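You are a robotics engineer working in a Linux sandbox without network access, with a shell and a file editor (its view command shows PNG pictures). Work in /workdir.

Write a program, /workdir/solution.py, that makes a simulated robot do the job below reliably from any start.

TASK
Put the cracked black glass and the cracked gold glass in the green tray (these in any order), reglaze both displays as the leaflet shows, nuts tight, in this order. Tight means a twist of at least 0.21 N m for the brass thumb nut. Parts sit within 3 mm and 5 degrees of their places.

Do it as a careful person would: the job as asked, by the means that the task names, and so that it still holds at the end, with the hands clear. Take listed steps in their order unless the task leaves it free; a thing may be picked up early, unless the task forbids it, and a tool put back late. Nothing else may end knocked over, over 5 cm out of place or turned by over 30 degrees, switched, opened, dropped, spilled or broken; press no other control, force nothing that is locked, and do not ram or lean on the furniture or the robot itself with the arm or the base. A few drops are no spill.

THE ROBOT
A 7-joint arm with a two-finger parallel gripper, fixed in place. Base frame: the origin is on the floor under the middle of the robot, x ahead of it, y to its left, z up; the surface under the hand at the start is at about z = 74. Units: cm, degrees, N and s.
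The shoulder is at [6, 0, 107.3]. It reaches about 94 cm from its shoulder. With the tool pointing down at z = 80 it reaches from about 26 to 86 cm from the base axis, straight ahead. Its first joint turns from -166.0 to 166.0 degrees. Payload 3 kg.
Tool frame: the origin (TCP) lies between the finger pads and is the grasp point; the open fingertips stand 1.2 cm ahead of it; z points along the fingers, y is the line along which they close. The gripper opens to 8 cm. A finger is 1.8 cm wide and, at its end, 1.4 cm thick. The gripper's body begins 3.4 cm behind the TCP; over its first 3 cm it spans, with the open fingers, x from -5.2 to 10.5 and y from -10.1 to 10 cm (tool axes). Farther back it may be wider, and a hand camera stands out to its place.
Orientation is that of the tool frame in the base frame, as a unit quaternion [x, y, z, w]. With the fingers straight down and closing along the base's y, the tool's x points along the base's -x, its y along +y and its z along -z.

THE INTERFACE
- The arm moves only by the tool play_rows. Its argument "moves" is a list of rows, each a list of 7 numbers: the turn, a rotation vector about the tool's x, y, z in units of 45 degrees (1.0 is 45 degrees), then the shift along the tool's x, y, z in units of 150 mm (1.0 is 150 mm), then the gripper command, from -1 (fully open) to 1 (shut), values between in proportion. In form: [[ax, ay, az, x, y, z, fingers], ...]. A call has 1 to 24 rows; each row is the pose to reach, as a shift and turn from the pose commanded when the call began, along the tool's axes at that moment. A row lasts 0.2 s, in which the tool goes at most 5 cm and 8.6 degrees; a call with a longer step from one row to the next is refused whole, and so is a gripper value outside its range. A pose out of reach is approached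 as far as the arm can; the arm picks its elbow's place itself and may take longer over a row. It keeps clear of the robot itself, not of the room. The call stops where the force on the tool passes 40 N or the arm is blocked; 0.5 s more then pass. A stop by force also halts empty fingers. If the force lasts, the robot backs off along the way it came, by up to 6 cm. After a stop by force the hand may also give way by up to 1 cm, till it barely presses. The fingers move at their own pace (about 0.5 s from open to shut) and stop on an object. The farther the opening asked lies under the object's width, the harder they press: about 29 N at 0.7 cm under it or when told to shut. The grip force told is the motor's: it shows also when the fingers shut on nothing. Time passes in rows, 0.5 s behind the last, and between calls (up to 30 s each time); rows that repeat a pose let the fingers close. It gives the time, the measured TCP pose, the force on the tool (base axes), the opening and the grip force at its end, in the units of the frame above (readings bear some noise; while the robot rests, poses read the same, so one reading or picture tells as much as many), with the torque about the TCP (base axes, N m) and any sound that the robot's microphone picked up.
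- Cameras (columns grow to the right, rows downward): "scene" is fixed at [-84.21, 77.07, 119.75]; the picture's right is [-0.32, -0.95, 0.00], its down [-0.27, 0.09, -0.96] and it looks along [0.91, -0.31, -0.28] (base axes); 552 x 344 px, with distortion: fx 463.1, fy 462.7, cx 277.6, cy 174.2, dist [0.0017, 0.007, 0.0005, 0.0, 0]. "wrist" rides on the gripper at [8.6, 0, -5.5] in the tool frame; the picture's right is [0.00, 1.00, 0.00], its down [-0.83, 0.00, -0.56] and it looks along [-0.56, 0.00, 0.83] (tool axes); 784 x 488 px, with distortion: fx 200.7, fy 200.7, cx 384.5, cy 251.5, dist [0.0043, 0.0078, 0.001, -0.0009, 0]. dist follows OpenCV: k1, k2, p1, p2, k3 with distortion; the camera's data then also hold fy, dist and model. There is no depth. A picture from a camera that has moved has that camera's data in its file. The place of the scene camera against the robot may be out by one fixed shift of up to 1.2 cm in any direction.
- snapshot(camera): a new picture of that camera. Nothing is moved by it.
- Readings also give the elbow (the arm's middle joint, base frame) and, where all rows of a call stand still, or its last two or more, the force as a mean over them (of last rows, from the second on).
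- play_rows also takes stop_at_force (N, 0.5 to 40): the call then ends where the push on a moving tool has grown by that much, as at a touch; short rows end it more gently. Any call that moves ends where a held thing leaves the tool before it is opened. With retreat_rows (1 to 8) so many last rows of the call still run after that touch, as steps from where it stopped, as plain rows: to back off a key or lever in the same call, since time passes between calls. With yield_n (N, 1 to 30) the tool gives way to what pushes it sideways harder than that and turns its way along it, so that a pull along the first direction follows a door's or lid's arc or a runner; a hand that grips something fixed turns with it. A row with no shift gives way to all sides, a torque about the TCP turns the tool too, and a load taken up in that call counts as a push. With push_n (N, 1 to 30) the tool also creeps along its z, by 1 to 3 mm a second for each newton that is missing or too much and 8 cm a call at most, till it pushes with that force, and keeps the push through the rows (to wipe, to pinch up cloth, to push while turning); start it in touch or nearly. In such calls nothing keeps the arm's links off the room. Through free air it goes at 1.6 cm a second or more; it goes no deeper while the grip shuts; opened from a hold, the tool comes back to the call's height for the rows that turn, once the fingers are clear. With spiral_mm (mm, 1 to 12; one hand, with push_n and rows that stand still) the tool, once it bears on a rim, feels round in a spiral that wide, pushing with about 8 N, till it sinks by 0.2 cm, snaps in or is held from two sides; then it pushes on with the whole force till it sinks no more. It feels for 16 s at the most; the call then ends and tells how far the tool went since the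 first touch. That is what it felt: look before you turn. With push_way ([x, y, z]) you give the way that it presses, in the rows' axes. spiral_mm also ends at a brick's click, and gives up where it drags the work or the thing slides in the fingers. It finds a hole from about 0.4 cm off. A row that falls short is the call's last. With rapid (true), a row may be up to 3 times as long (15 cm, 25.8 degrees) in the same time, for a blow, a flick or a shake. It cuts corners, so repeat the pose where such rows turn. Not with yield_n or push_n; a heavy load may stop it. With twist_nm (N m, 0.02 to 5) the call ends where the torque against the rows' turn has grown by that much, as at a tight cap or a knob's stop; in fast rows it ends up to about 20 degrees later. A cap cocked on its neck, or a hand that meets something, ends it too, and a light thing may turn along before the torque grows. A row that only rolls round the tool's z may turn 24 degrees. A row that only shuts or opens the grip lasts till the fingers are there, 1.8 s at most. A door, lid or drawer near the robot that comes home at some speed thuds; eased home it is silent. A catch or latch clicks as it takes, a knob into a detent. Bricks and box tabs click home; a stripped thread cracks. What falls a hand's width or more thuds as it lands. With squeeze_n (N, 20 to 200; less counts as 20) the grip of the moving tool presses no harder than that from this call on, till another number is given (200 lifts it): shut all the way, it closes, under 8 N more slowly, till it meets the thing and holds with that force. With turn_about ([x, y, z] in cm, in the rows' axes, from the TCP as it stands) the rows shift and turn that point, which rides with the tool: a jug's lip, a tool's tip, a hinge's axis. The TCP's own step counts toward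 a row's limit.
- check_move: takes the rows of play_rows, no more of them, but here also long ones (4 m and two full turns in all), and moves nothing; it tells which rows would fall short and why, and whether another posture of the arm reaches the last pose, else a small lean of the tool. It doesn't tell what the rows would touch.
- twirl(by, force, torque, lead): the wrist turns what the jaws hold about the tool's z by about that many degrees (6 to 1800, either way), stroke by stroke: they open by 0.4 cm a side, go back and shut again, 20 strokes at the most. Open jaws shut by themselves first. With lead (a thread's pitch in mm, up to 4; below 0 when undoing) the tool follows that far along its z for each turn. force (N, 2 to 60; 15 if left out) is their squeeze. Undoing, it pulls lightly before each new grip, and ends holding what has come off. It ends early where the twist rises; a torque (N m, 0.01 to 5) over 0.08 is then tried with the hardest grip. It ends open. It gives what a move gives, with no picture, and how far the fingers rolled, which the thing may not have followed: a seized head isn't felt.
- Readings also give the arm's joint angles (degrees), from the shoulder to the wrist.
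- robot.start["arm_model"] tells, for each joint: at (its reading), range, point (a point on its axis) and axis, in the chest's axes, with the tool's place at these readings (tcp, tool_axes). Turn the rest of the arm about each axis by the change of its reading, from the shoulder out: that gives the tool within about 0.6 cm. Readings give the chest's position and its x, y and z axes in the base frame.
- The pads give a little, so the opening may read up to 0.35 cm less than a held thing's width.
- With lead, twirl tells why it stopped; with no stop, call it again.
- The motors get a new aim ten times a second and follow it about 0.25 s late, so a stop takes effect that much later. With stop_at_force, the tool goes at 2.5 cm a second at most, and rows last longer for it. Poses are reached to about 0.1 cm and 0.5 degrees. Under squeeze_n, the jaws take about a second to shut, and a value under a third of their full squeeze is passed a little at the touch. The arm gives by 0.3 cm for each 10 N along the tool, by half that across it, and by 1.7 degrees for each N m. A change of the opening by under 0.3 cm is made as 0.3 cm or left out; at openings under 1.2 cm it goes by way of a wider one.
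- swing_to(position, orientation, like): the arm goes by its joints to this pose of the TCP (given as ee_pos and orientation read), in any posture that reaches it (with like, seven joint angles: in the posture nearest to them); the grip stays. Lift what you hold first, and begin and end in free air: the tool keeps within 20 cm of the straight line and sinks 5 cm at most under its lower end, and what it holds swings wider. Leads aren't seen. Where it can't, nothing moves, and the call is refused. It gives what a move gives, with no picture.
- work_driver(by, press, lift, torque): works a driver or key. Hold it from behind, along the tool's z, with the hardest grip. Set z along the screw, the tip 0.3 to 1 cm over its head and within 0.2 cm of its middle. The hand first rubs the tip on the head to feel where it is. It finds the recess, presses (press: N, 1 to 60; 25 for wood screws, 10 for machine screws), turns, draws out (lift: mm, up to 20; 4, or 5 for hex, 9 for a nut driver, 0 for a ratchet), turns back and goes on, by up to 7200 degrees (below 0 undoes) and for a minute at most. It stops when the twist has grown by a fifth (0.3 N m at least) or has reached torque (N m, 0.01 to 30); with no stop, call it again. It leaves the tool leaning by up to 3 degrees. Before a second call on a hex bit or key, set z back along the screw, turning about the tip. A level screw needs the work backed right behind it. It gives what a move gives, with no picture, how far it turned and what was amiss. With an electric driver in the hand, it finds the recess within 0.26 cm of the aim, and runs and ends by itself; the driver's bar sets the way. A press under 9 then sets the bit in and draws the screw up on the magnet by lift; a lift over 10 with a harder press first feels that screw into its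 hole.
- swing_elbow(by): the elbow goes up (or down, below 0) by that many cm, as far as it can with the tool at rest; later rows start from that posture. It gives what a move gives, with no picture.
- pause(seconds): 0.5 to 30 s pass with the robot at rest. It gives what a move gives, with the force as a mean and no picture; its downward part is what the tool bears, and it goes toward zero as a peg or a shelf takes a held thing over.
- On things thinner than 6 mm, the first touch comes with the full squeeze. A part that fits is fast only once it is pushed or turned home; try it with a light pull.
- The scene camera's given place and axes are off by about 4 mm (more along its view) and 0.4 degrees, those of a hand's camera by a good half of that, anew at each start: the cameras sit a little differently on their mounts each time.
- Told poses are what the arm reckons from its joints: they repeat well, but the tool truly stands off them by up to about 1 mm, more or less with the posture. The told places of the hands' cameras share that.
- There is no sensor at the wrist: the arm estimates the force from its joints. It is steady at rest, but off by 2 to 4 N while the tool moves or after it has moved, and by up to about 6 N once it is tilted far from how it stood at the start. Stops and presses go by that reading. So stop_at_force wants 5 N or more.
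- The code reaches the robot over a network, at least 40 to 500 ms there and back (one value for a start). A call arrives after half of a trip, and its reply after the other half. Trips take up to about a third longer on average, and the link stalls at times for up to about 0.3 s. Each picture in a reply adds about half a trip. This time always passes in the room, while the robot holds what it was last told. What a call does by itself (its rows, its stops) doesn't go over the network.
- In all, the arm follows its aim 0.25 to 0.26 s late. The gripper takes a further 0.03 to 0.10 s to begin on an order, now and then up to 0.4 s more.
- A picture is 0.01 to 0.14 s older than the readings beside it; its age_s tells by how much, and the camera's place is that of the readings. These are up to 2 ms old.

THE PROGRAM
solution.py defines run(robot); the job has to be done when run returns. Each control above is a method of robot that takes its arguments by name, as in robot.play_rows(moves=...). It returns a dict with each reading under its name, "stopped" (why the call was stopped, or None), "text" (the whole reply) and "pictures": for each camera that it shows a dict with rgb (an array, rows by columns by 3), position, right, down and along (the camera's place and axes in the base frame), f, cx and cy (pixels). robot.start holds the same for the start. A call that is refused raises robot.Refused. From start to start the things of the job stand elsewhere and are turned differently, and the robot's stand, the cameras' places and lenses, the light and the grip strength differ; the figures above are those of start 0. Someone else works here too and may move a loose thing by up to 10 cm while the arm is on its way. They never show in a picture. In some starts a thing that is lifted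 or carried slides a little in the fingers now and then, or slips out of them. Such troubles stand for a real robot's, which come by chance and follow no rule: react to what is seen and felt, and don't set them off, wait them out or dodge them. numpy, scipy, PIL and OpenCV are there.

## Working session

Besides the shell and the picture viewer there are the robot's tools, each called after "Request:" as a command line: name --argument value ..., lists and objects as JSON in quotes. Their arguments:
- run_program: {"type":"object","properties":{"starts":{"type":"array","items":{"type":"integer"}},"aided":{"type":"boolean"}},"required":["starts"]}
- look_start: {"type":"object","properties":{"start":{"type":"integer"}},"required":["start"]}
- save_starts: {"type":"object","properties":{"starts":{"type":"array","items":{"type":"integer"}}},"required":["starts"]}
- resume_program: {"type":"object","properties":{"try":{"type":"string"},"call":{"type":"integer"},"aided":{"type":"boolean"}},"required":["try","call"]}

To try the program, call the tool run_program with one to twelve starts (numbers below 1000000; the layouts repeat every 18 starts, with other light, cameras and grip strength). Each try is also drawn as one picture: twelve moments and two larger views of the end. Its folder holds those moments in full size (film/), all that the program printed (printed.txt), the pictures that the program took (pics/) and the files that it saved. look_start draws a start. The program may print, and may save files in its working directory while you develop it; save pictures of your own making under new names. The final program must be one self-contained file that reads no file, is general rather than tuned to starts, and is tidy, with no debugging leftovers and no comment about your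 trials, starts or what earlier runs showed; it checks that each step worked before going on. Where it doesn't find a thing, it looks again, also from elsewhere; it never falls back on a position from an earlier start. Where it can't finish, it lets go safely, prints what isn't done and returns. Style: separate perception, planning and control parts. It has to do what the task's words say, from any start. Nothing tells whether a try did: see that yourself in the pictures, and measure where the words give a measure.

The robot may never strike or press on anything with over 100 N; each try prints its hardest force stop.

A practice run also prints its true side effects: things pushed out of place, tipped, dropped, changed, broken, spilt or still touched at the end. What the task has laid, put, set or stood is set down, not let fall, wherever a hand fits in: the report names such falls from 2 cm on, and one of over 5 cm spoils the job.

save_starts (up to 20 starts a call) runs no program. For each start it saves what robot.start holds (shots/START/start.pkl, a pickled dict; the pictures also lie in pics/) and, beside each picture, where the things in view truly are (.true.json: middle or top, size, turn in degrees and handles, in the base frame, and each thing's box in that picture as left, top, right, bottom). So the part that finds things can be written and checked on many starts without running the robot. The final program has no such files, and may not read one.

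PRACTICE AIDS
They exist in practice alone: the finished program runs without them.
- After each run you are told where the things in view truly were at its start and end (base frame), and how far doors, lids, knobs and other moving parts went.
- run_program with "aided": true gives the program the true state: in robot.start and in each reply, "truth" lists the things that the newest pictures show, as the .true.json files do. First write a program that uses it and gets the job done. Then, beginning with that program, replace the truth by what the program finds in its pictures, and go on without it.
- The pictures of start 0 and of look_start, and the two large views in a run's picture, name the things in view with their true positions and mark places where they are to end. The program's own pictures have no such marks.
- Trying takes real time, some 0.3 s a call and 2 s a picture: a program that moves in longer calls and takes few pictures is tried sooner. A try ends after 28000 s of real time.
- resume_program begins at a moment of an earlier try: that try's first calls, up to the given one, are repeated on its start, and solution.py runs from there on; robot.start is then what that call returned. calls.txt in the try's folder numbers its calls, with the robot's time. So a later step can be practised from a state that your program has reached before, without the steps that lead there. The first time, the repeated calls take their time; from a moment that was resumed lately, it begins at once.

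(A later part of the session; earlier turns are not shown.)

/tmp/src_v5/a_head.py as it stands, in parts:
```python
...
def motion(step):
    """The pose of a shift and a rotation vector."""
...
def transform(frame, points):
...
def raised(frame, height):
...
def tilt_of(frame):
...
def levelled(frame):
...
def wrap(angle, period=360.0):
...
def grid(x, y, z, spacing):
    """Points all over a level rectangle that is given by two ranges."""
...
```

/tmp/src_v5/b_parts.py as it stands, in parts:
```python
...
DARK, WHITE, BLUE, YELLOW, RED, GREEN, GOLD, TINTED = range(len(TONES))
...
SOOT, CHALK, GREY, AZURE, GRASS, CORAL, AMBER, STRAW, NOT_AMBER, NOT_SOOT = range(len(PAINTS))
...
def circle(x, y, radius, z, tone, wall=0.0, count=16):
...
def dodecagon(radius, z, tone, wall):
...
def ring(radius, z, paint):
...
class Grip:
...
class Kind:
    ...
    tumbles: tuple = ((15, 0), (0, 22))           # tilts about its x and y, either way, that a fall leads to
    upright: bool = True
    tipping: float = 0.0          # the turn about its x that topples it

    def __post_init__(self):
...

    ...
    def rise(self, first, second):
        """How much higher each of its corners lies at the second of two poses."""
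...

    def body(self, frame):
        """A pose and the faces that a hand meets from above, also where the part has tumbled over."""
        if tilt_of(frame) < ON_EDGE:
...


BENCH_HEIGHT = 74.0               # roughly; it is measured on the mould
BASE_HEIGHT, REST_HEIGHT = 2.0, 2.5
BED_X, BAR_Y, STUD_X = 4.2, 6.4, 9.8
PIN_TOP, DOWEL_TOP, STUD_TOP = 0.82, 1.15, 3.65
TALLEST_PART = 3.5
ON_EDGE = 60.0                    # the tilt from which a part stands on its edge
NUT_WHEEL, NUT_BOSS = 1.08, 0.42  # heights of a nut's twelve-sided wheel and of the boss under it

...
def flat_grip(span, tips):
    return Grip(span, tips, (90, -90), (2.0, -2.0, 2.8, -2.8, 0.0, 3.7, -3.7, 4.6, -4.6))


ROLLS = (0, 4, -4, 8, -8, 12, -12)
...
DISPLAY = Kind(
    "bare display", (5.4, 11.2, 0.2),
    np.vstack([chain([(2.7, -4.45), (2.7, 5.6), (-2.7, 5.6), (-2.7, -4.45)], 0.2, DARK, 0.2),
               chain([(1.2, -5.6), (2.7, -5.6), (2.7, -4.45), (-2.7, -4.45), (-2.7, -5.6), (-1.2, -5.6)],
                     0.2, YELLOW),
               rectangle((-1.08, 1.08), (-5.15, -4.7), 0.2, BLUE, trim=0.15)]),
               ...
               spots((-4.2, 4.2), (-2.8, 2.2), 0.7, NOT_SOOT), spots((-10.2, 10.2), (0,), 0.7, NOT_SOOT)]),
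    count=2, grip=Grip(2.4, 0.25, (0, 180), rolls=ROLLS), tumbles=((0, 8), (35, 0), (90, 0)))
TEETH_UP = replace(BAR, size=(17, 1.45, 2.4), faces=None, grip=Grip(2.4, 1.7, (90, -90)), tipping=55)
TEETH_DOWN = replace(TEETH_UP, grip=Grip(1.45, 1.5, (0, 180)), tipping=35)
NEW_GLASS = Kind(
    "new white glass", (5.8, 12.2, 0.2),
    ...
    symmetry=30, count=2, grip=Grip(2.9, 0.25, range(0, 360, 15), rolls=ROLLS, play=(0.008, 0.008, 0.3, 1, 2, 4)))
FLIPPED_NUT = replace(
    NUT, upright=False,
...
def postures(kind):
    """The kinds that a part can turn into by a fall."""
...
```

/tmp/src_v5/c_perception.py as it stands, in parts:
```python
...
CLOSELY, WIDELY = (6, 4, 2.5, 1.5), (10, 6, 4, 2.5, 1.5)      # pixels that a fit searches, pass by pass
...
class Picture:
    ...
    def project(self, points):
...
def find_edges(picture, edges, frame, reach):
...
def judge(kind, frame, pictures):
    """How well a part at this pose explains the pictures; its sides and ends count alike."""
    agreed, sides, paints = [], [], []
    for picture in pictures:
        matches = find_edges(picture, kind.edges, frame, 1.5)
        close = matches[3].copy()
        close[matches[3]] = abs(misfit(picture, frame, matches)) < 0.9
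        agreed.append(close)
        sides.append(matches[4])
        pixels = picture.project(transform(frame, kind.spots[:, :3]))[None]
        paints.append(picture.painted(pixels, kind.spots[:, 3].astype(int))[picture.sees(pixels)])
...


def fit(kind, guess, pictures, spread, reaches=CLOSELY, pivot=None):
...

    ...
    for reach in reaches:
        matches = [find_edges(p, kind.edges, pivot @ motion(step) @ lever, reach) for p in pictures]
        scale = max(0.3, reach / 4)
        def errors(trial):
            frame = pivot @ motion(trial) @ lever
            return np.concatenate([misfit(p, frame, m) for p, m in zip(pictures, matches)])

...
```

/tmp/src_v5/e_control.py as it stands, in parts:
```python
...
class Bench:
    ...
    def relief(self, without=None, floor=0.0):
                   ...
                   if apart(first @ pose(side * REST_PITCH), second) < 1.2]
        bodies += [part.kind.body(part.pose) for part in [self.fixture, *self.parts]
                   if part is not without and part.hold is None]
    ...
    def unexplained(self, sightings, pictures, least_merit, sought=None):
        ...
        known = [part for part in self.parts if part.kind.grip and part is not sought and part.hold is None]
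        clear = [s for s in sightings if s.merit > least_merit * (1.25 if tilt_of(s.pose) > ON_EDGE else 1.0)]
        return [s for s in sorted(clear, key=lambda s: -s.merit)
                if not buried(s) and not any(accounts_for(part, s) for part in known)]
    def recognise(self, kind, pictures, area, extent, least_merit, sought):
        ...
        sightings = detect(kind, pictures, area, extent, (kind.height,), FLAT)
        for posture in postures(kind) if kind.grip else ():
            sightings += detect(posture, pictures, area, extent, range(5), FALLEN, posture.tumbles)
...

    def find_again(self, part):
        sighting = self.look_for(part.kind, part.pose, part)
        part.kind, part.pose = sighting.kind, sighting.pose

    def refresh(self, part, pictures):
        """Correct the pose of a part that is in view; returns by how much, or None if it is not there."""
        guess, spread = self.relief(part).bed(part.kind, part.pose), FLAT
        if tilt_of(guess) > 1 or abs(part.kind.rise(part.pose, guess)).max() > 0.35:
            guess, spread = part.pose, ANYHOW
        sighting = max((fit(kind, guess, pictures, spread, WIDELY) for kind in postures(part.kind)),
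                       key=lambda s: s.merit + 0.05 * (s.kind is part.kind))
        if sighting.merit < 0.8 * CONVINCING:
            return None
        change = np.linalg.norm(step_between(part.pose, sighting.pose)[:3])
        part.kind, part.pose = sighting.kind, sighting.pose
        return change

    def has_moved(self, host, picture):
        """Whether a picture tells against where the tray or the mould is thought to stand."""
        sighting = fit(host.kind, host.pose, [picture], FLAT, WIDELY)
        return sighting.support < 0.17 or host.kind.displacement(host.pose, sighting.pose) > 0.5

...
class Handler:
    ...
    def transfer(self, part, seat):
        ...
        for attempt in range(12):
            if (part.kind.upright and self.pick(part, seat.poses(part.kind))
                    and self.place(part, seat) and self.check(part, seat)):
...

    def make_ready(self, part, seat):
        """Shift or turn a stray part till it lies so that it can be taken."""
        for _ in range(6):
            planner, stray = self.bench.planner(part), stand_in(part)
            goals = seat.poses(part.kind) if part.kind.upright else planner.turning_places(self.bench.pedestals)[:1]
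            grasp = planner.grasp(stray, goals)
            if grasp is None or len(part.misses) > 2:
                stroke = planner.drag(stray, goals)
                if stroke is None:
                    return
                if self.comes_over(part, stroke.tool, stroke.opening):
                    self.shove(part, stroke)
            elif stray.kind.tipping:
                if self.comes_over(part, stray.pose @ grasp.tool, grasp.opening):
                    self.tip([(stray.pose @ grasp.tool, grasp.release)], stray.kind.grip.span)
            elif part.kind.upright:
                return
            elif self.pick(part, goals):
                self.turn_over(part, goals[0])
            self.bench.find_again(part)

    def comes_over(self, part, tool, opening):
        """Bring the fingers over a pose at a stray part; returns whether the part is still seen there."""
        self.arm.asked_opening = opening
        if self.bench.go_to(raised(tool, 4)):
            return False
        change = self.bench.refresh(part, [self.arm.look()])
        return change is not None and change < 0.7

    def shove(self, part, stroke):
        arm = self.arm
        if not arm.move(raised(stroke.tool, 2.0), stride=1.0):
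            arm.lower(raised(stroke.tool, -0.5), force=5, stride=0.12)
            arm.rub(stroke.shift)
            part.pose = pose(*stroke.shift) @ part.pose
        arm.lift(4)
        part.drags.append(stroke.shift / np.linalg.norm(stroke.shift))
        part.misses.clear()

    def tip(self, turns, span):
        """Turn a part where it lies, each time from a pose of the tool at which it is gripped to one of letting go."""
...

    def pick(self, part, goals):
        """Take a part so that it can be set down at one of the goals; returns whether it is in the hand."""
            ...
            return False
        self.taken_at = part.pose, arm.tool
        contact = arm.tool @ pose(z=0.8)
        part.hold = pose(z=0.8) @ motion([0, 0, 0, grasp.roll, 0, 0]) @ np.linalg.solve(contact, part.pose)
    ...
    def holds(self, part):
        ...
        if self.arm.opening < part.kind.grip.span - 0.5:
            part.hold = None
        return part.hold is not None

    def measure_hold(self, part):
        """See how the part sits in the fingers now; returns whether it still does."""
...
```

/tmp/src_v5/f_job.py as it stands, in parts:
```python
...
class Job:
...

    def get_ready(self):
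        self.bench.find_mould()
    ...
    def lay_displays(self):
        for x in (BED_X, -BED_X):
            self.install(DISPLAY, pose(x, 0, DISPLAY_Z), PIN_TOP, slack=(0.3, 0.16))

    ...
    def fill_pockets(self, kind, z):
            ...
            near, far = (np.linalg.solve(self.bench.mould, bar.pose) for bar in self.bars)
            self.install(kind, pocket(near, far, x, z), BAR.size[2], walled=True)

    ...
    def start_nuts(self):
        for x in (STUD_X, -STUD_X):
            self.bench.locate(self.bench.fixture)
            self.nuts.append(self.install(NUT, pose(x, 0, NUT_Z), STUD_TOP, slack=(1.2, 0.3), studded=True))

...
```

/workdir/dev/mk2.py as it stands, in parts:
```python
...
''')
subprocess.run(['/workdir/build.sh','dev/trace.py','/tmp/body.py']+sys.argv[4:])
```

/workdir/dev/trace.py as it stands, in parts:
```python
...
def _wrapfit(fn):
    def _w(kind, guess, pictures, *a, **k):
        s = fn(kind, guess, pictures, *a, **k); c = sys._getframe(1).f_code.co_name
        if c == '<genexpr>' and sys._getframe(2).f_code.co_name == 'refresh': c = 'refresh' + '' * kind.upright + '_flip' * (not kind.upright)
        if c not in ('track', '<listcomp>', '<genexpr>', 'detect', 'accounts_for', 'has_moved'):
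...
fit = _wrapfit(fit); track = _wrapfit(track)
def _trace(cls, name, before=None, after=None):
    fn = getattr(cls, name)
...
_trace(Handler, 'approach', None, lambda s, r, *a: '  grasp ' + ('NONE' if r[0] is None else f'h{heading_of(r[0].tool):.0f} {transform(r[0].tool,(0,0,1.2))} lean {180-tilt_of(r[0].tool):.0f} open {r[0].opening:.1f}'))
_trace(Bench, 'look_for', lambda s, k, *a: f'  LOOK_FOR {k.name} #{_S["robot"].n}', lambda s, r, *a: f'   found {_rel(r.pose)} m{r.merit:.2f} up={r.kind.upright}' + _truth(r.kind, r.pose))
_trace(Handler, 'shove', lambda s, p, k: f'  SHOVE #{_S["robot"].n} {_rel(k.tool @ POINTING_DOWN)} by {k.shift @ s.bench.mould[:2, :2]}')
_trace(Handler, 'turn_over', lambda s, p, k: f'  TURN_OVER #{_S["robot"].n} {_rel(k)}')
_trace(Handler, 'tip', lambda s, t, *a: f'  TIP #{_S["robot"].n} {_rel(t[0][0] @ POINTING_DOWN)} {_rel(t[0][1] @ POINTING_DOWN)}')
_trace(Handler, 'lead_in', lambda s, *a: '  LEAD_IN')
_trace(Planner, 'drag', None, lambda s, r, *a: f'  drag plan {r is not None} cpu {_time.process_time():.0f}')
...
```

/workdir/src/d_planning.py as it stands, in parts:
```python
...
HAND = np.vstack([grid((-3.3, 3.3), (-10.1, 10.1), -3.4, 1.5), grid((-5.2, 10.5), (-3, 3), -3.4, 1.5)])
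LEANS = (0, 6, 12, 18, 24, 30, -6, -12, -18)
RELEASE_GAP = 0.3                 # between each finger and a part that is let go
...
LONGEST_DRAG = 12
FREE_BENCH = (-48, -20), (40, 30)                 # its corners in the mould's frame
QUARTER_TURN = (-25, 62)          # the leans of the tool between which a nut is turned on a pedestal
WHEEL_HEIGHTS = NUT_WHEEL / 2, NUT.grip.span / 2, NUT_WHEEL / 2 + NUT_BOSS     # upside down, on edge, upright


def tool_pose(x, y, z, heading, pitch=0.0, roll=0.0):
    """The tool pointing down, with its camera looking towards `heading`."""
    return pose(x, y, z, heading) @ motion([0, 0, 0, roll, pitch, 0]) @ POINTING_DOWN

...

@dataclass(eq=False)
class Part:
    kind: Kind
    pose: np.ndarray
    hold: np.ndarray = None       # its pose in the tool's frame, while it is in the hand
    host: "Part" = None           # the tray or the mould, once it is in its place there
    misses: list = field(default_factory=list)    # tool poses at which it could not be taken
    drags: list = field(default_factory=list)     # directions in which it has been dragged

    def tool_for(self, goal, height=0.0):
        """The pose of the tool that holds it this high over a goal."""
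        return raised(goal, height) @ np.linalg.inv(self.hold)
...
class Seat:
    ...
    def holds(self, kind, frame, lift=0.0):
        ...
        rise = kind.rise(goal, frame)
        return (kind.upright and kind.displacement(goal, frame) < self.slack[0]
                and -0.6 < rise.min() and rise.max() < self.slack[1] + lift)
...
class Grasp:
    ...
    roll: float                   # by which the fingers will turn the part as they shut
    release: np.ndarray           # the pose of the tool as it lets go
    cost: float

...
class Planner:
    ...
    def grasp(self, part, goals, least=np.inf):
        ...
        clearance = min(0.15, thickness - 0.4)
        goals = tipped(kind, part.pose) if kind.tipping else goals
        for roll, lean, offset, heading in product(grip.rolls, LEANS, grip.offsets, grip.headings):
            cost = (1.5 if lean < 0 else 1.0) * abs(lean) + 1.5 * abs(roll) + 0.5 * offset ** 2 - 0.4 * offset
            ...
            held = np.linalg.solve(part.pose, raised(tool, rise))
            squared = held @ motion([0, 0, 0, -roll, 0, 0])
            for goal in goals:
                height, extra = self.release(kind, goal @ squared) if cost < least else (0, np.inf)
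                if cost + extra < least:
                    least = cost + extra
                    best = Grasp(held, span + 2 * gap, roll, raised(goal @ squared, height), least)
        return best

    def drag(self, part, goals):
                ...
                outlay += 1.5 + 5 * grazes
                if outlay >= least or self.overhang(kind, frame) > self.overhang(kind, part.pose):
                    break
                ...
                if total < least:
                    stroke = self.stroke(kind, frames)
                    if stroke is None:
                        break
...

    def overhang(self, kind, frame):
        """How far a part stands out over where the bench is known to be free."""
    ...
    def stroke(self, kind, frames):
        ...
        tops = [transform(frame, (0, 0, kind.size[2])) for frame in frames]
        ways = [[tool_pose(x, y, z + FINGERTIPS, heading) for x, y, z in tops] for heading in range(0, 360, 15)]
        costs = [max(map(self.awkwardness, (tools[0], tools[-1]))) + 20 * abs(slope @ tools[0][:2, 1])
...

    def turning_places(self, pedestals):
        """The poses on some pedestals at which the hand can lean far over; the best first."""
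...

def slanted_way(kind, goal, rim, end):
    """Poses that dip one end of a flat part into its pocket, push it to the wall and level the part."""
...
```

View /tmp/a.png

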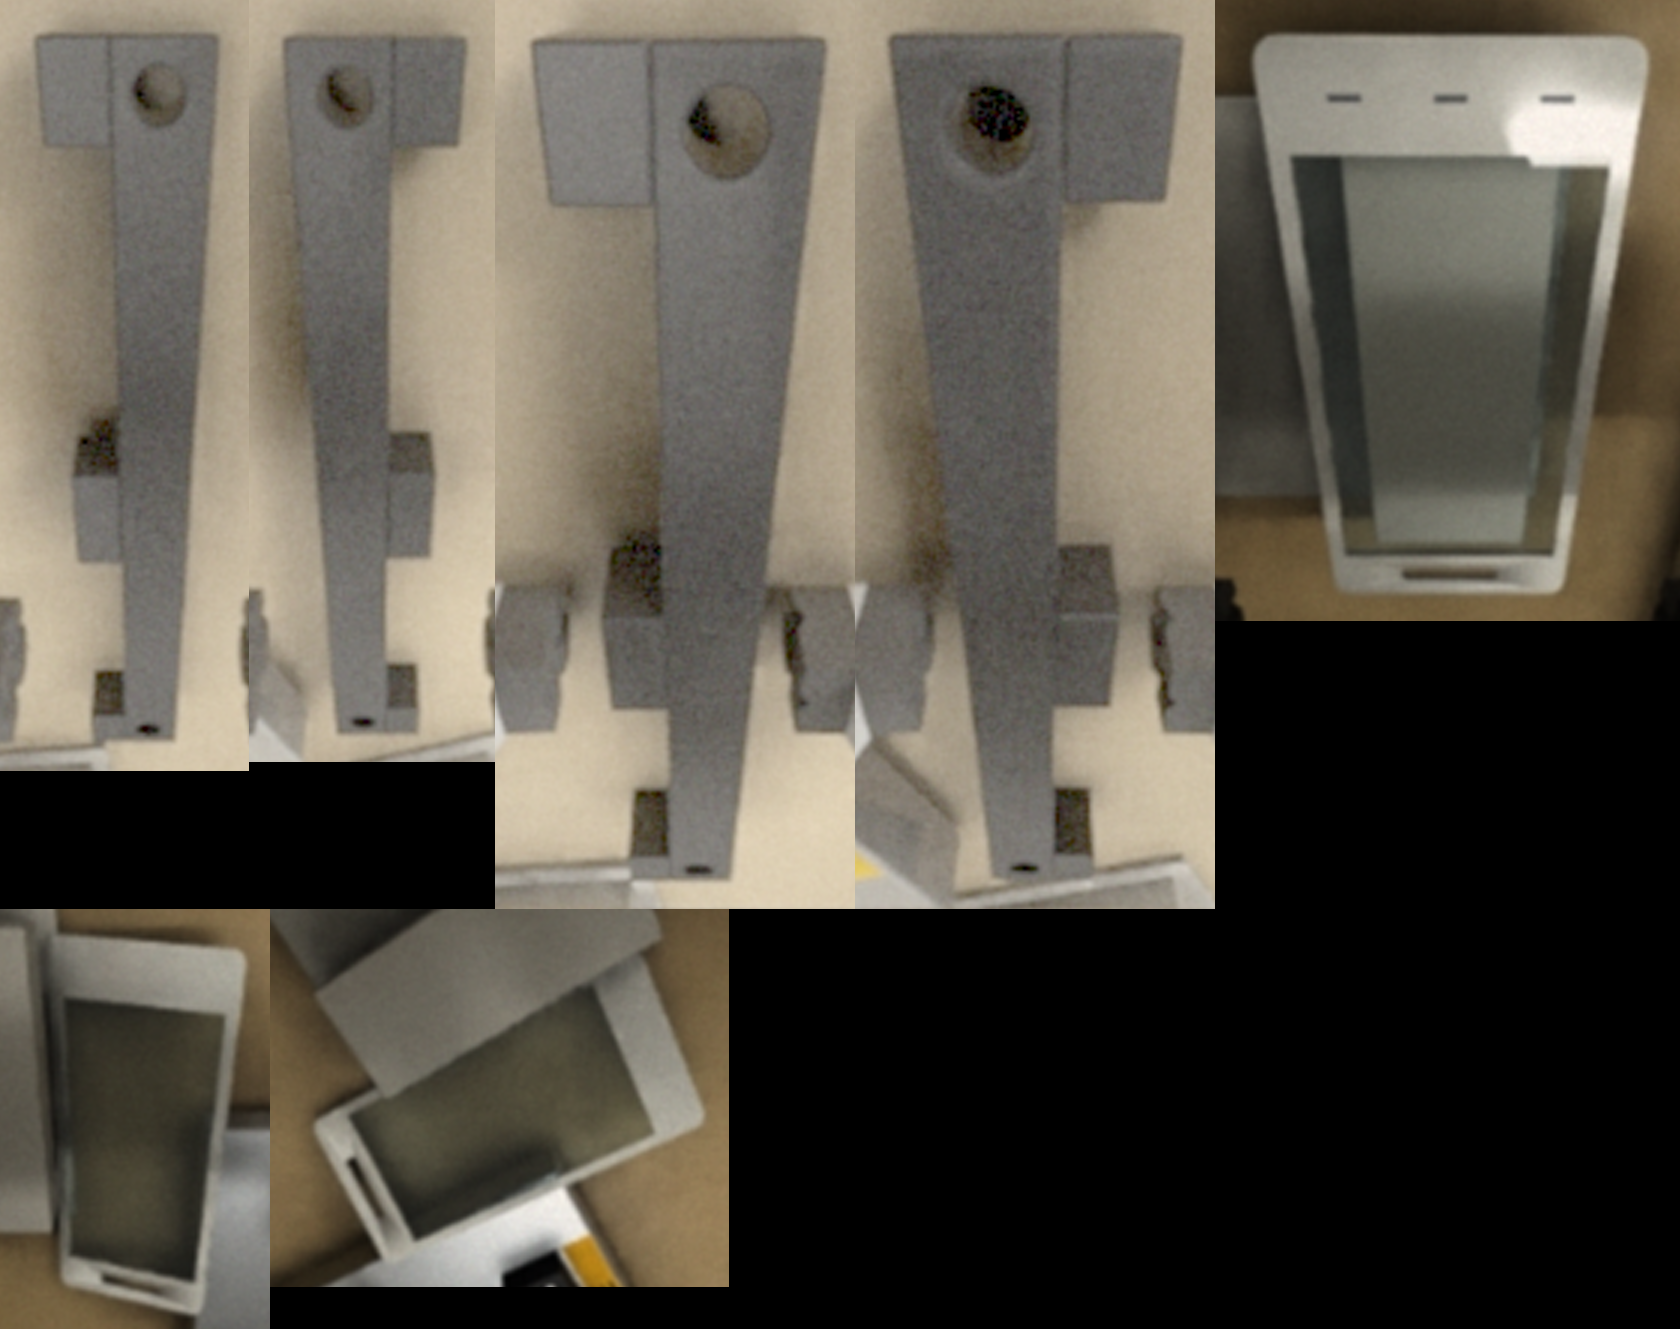

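```bash
cd /workdir
cat > /tmp/e1.py <<'EOF'
exec(open('/workdir/dev/sub.py').read())
sub('src/b_parts.py',
('''@dataclass(eq=False)
class Kind:
''','''@dataclass
class Righting:
    """How a part that lies the wrong way up is set on a pedestal, and rolled there towards the pedestal's -x."""
    perch: np.ndarray             # its pose on the pedestal
    span: float = 0.0             # its width between the fingers that roll it
    turns: tuple = ()             # the x and z of their tips before and after each quarter turn


@dataclass(eq=False)
class Kind:
'''),
("""    upright: bool = True
    tipping: float = 0.0          # the turn about its x that topples it
""","""    drawing: np.ndarray = field(default_factory=pose)     # the frame of its edges and spots
    righting: Righting = None     # for one that lies the wrong way up
"""),
(("\n    def body(self, frame):","\n\nBENCH_HEIGHT"),""),
("ON_EDGE = 60.0                    # the tilt from which a part stands on its edge\n",""),
("(2.0, -2.0, 2.8, -2.8, 0.0, 3.7, -3.7, 4.6, -4.6))","(2.0, -2.0, 2.8, -2.8, 0.0, 3.7, -3.7, 4.6, -4.6, 5.5, -5.5))"),
(("tumbles=((0, 8), (35, 0), (90, 0)))","NEW_GLASS = Kind("),"tumbles=((0, 8), (35, 0)))\n"),
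(("FLIPPED_NUT = replace(",None),'''
# The postures in which a fall may leave a nut or a bar. Those of a bar share its x axis.
FLIPPED_NUT = replace(
    NUT, edges=np.vstack([dodecagon(1.49, NUT_WHEEL, GOLD, NUT_WHEEL), circle(0, 0, 0.42, 1.5, DARK, count=12)]),
    spots=np.vstack([ring(1.0, 1.0, AMBER), ring(2.9, 0.5, NOT_AMBER)]),
    righting=Righting(pose(), 2.9, (((0, 0.54), (0, 1.45)), ((0, 1.45), (0, 0.96)))))
FLIPPED_BAR = replace(
    BAR, drawing=pose(yaw=180),
    righting=Righting(pose(yaw=90), 2.4, (((1.2, 0.5), (0.2, 2.4)), ((0.1, 1.9), (-0.7, 0.85)))))
TEETH_UP = replace(
    BAR, size=(17, 1.45, 2.4), faces=None, grip=Grip(1.45, 0.8, (0, 180), rolls=ROLLS), tumbles=((0, 8),),
    drawing=motion([0, 0.725, 1.2, 90, 0, 0]), righting=Righting(pose(yaw=90), 2.4, FLIPPED_BAR.righting.turns[1:]))
TEETH_DOWN = replace(
    TEETH_UP, grip=replace(TEETH_UP.grip, tips=1.5), drawing=motion([0, -0.725, 1.2, -90, 0, 0]),
    righting=Righting(pose(-1.2, yaw=90) @ motion([0, 0, 0, 38, 0, 0]) @ pose(0, 0.725)))
POSTURES = {NUT.name: (NUT, FLIPPED_NUT), BAR.name: (BAR, TEETH_UP, TEETH_DOWN)}
END_FOR_END = {BAR: FLIPPED_BAR, FLIPPED_BAR: BAR, TEETH_UP: TEETH_UP, TEETH_DOWN: TEETH_DOWN}    # these look alike
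'''),
("NUT_WHEEL, NUT_BOSS = 1.08, 0.42  # heights of a nut's twelve-sided wheel and of the boss under it",
 "NUT_WHEEL = 1.08                  # the height of a nut's twelve-sided wheel, which has a boss under it"))
sub('src/c_perception.py',
("""    agreed, sides, paints = [], [], []
    for picture in pictures:
        matches = find_edges(picture, kind.edges, frame, 1.5)
        close = matches[3].copy()
        close[matches[3]] = abs(misfit(picture, frame, matches)) < 0.9
""","""    agreed, sides, paints, drawing = [], [], [], frame @ kind.drawing
    for picture in pictures:
        matches = find_edges(picture, kind.edges, drawing, 1.5)
        close = matches[3].copy()
        close[matches[3]] = abs(misfit(picture, drawing, matches)) < 0.9
"""),
("picture.project(transform(frame, kind.spots[:, :3]))","picture.project(transform(drawing, kind.spots[:, :3]))"),
("pivot @ motion(step) @ lever, reach) for p in pictures]","pivot @ motion(step) @ lever @ kind.drawing, reach) for p in pictures]"),
("frame = pivot @ motion(trial) @ lever\n","frame = pivot @ motion(trial) @ lever @ kind.drawing\n"))
sub('src/d_planning.py',
("LEANS = (0, 6,","""ARM = np.vstack([HAND[HAND[:, 0] < -3] - [0, 0, depth] for depth in (1.5, 3, 5)]
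                + [grid((-7, 7), (-7, 7), z, 3.5) for z in (-10, -18, -28)])
LEANS = (0, 6,"""),
("FREE_BENCH = (-48, -20), (40, 30)                 # its corners in the mould's frame",
 "FREE_BENCH = (-45, -18), (36, 30)                 # its corners in the mould's frame"),
("between which a nut is turned on a pedestal","between which a part is turned on a pedestal"),
(("WHEEL_HEIGHTS = ","\n\ndef tool_pose"),""),
("    misses: list = field(","    handled: bool = False         # whether it has been in the hand\n    misses: list = field("),
("return (kind.upright and kind.displacement","return (not kind.righting and kind.displacement"),
("        goals = tipped(kind, part.pose) if kind.tipping else goals\n",""),
("    release: np.ndarray           # the pose of the tool as it lets go\n",""),
("""            squared = held @ motion([0, 0, 0, -roll, 0, 0])
            for goal in goals:
                height, extra = self.release(kind, goal @ squared) if cost < least else (0, np.inf)
                if cost + extra < least:
                    least = cost + extra
                    best = Grasp(held, span + 2 * gap, roll, raised(goal @ squared, height), least)
""","""            if cost < least:
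                cost += min((self.release(kind, goal @ held @ motion([0, 0, 0, -roll, 0, 0]))[1] for goal in goals),
                            default=np.inf)
            if cost < least:
                best, least = Grasp(held, span + 2 * gap, roll, cost), cost
"""),
("self.overhang(kind, frame) > self.overhang(kind, part.pose):","self.overhang(frame) > self.overhang(part.pose):"),
("                    stroke = self.stroke(kind, frames)\n","""                    strokes = (self.stroke(kind, frames, lead * way) for lead in (0, 2, 3.5, 4.5))
                    stroke = next(filter(None, strokes), None)
"""),
(("    def overhang(self, kind, frame):","        ways = [["),'''    def overhang(self, frame):
        """How far a pose lies outside the stretch of bench that is known to be free."""
        place = np.linalg.solve(self.mould, frame)[:2, 3]
        return abs(place - place.clip(*FREE_BENCH)).max()

    def stroke(self, kind, frames, lead):
        """How the hand follows a part through some poses, bearing on it so far from its middle; or None."""
        opening, slope, spot = max(kind.grip.span / 2 - 0.7, 0), frames[0][:2, 2], lead @ frames[0][:2, :2]
        if (abs(spot) > np.maximum(np.array(kind.size[:2]) / 2 - 1, 0.3)).any():
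            return None
        tops = [transform(frame, (*spot, kind.size[2])) for frame in frames]
'''),
(("    def turning_places(self, pedestals):","def slanted_way("),'''    def perches(self, kind, pedestals):
        """The best few poses on some pedestals in which a part can be turned upright."""
        def cost(perch):
            tools = [raised(tool, height) for turn in quarter_turns(kind, perch) for tool in turn for height in (0, 1)]
            outwards = abs(wrap(heading_of(tools[0]) - self.kinematics.bearing(tools[0]))) if tools else 0
            if (outwards > 115 or self.relief.room(transform(perch, kind.underside)) < -0.1
                    or not all(map(self.kinematics.reaches, tools))
                    or any(self.relief.room(transform(tool, ARM), 0.3) < 0 for tool in tools)
                    or any(self.shortfall(tool, kind.righting.span, 0.5, 0)[0] > 0 for tool in tools)):
                return np.inf
            grips = [perch @ tool_pose(0, 0, kind.grip.tips + FINGERTIPS, heading) for heading in (0, 180)]
            return abs(outwards - 80) / 20 + min(self.release(kind, tool)[1] + self.awkwardness(tool) for tool in grips)

        perches = [top @ pose(yaw=yaw) @ kind.righting.perch for top in pedestals for yaw in range(0, 360, 15)]
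        costs = [cost(perch) for perch in perches]
        return [perches[k] for k in np.argsort(costs)[:3] if np.isfinite(costs[k])]


def quarter_turns(kind, perch):
    """The poses of the tool before and after each turn that brings a perched part upright."""
    place = perch @ np.linalg.inv(kind.righting.perch)
    return [[place @ tool_pose(x, 0, z, 0, lean) @ pose(z=-FINGERTIPS - 0.05)
             for (x, z), lean in zip(turn, QUARTER_TURN)] for turn in kind.righting.turns]


'''))
sub('src/e_control.py',
("bodies += [part.kind.body(part.pose) for part","bodies += [(part.pose, part.kind.faces) for part"),
("""        clear = [s for s in sightings if s.merit > least_merit * (1.25 if tilt_of(s.pose) > ON_EDGE else 1.0)]
""","""        clear = [s for s in sightings if s.merit > least_merit * (1.25 if s.kind in (TEETH_UP, TEETH_DOWN) else 1.0)]
"""),
("for posture in postures(kind) if kind.grip else ():","for posture in POSTURES.get(kind.name, [kind]) if kind.grip else ():"),
(("    def find_again(self, part):","        if sighting.merit < 0.8 * CONVINCING:"),'''    def find_again(self, part):
        """Find a part that has fallen or been moved. A bar that seems to have swapped its ends has rolled over."""
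        sighting = self.look_for(part.kind, part.pose, part)
        swapped = part.handled and part.kind in END_FOR_END and sighting.pose[:2, 0] @ part.pose[:2, 0] < 0
        part.kind = END_FOR_END[sighting.kind] if swapped else sighting.kind
        part.pose = sighting.pose @ pose(yaw=180 * swapped)
        part.pose = self.settled(part)[0]

    def settled(self, part):
        """A part's pose, level on what is under it if it lies about so; and how far that may be off."""
        bed = self.relief(part).bed(part.kind, part.pose)
        flat = tilt_of(bed) < 1 and abs(part.kind.rise(part.pose, bed)).max() < 0.35
        return (bed, FLAT) if flat else (part.pose, ANYHOW)

    def refresh(self, part, pictures):
        """Correct the pose of a part that is in view; returns by how much, or None if it is not there."""
        guess, spread = self.settled(part)
        kinds = POSTURES[NUT.name] if part.kind.name == NUT.name else [part.kind]
        sighting = max((fit(kind, guess, pictures, spread, WIDELY) for kind in kinds),
                       key=lambda s: s.merit + 0.05 * (s.kind is part.kind))
'''),
("if (part.kind.upright and self.pick(","if (not part.kind.righting and self.pick("),
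(("    def make_ready(self, part, seat):","    def pick(self, part, goals):"),'''    def make_ready(self, part, seat):
        """Shift or turn a stray part till it lies so that it can be taken."""
        for _ in range(6):
            planner, kind = self.bench.planner(part), part.kind
            goals = planner.perches(kind, self.bench.pedestals) if kind.righting else seat.poses(kind)
            if planner.grasp(part, goals) is None or len(part.misses) > 2:
                stroke = planner.drag(part, goals)
                if stroke is None:
                    return
                self.shove(part, stroke)
            elif not kind.righting:
                return
            elif self.pick(part, goals):
                self.turn_over(part, goals)
            self.put_back()
            self.bench.find_again(part)

    def shove(self, part, stroke):
        """Drag a part, if it is still seen in its place when the fingers are over it."""
        arm, bench = self.arm, self.bench
        arm.asked_opening = stroke.opening
        change = None if bench.go_to(raised(stroke.tool, 4)) else bench.refresh(part, [arm.look()])
        if change is not None and change < 0.7 and not arm.move(raised(stroke.tool, 2.0), stride=1.0):
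            arm.lower(raised(stroke.tool, -0.5), force=5, stride=0.12)
            arm.rub(stroke.shift)
            part.pose = pose(*stroke.shift) @ part.pose
            part.drags.append(stroke.shift / np.linalg.norm(stroke.shift))
            part.misses.clear()
        arm.lift(4)

    def turn_over(self, part, perches):
        """Set the part in the hand on a pedestal and roll it upright there."""
        arm, bench, kind = self.arm, self.bench, part.kind
        perch = bench.planner().goal(part, perches) if self.measure_hold(part) else None
        if perch is None or not self.set_down(part, part.tool_for(perch, self.drop(part, perch))):
            return
        if not kind.righting.turns or bench.refresh(part, [arm.look()]) is None or part.kind is not kind:
            return
        span, turns = kind.righting.span, quarter_turns(kind, at_height(levelled(part.pose), perch[2, 3]))
        arm.asked_opening = span + 1.0
        bench.go_to(raised(turns[0][0], 2.5))
        for start, end in turns:
            if not (arm.move(raised(start, 0.3), stride=1.0) or arm.settle(raised(start, 0.3)) or arm.lower(start)):
                arm.set_opening(span - 0.8)
                if abs(arm.opening - span) < 0.45 and not arm.move(raised(start, 0.8), raised(end, 0.8)):
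                    arm.lower(end, stride=0.12)
            arm.set_opening(span + 1.0)
        arm.move(raised(arm.tool, 4), tool_pose(*raised(arm.tool, 7)[:3, 3], heading_of(arm.tool)))

'''),
("        self.taken_at = part.pose, arm.tool\n","        self.taken_at, part.handled = (part.pose, arm.tool), True\n"),
("""        part.hold = None
        self.arm.lift(4)
""","""        part.hold = None
        clear = self.arm.tool @ pose(z=-2)
        self.arm.move(clear, raised(clear, 2), stride=1.0)
"""))
sub('src/f_job.py',
("    def get_ready(self):",'''    def sides(self, kind):
        """The signs of x in the mould, the far one from the supply first: no part passes over its fellow."""
        supply = self.bench.find(kind, self.bench.mould)
        near = np.copysign(1, np.linalg.solve(self.bench.mould, supply.pose)[0, 3])
        return -near, near

    def get_ready(self):'''),
("""        for x in (BED_X, -BED_X):
            self.install(DISPLAY, pose(x, 0, DISPLAY_Z)""","""        for side in self.sides(DISPLAY):
            self.install(DISPLAY, pose(side * BED_X, 0, DISPLAY_Z)"""),
("""        for x in (BED_X, -BED_X):
            near, far""","""        for side in self.sides(kind):
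            near, far"""),
("pocket(near, far, x, z), BAR","pocket(near, far, side * BED_X, z), BAR"),
("""        for x in (STUD_X, -STUD_X):
""","""        for side in self.sides(NUT):
"""),
("self.nuts.append(self.install(NUT, pose(x, 0, NUT_Z), STUD_TOP, slack=(1.2, 0.3), studded=True))",
 "place = pose(side * STUD_X, 0, NUT_Z)\n            self.nuts.append(self.install(NUT, place, STUD_TOP, slack=(1.2, 0.3), studded=True))"))
sub('dev/trace.py',
("c = 'refresh' + '' * kind.upright + '_flip' * (not kind.upright)","c = 'refresh' + '_x' * bool(kind.righting)"),
("up={r.kind.upright}","{_kn(r.kind)}"),
("def _trace(cls","def _kn(k): return next(n for n, v in globals().items() if v is k)\ndef _trace(cls"),
("{_rel(k)}')\n","{_kn(p.kind)} {_rel(k[0])}')\n"),
(("_trace(Handler, 'tip'","_trace(Handler, 'lead_in'"),"_trace(Bench, 'find_again', None, lambda s, r, p: f'   taken as {_kn(p.kind)} {_rel(p.pose)}')\n"))
EOF
python3 /tmp/e1.py && ./build.sh dev/trace.py && cat dev/fl.py && grep -n "upright\|postures\|ON_EDGE\|stand_in\|NUT_BOSS" src/*.py
```

```text
1833 solution.py
exec(open('/workdir/dev/lg.py').read())
KINDS={k.name:k for k in (TRAY,GOLD_GLASS,BLACK_GLASS,DISPLAY,BAR,NEW_GLASS,PAD,PLATE,NUT)}
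def falls(prefix):
    for d in sorted(glob.glob(f'/workdir/runs/{prefix}*')):
        try: S=pickle.load(open(d+'/states.pkl','rb'))
        except OSError: continue
        M,cal,E=loadrun(d.split('/')[-1])
        for st in S:
            es=[e for e in E if e['call']>st['call']][:4]
            name,guess,_=st['parts'][st['part']]
            T=[t for t in es[-1]['truth'] if t['name']==name and 'centre' in t]
            others=[p for i,(n,p,h) in enumerate(st['parts']) if n==name and i!=st['part']]
            if not T: continue
            t=min(T,key=lambda t: apart(pose(*t['centre']),guess)+30*any(np.linalg.norm(np.array(t['centre'])-o[:3,3]-[0,0,KINDS[name].size[2]/2])<.4 for o in others))
            yield dict(id=f'{d[-3:]}#{st["call"]}',st=st,es=es,cal=cal,kind=KINDS[name],guess=guess,truth=t,M=st['mould'])
def crop_at(p,xyz,r=70,k=1.5):
    u,v=p.project(np.array([xyz],float))[0].astype(int); u=np.clip(u,r,784-r); v=np.clip(v,r,488-r); return (u-r,v-r,u+r,v+r)
src/b_parts.py:214:# The postures in which a fall may leave a nut or a bar. Those of a bar share its x axis.
src/d_planning.py:309:        """The best few poses on some pedestals in which a part can be turned upright."""
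src/d_planning.py:327:    """The poses of the tool before and after each turn that brings a perched part upright."""
src/e_control.py:432:        """Set the part in the hand on a pedestal and roll it upright there."""
```

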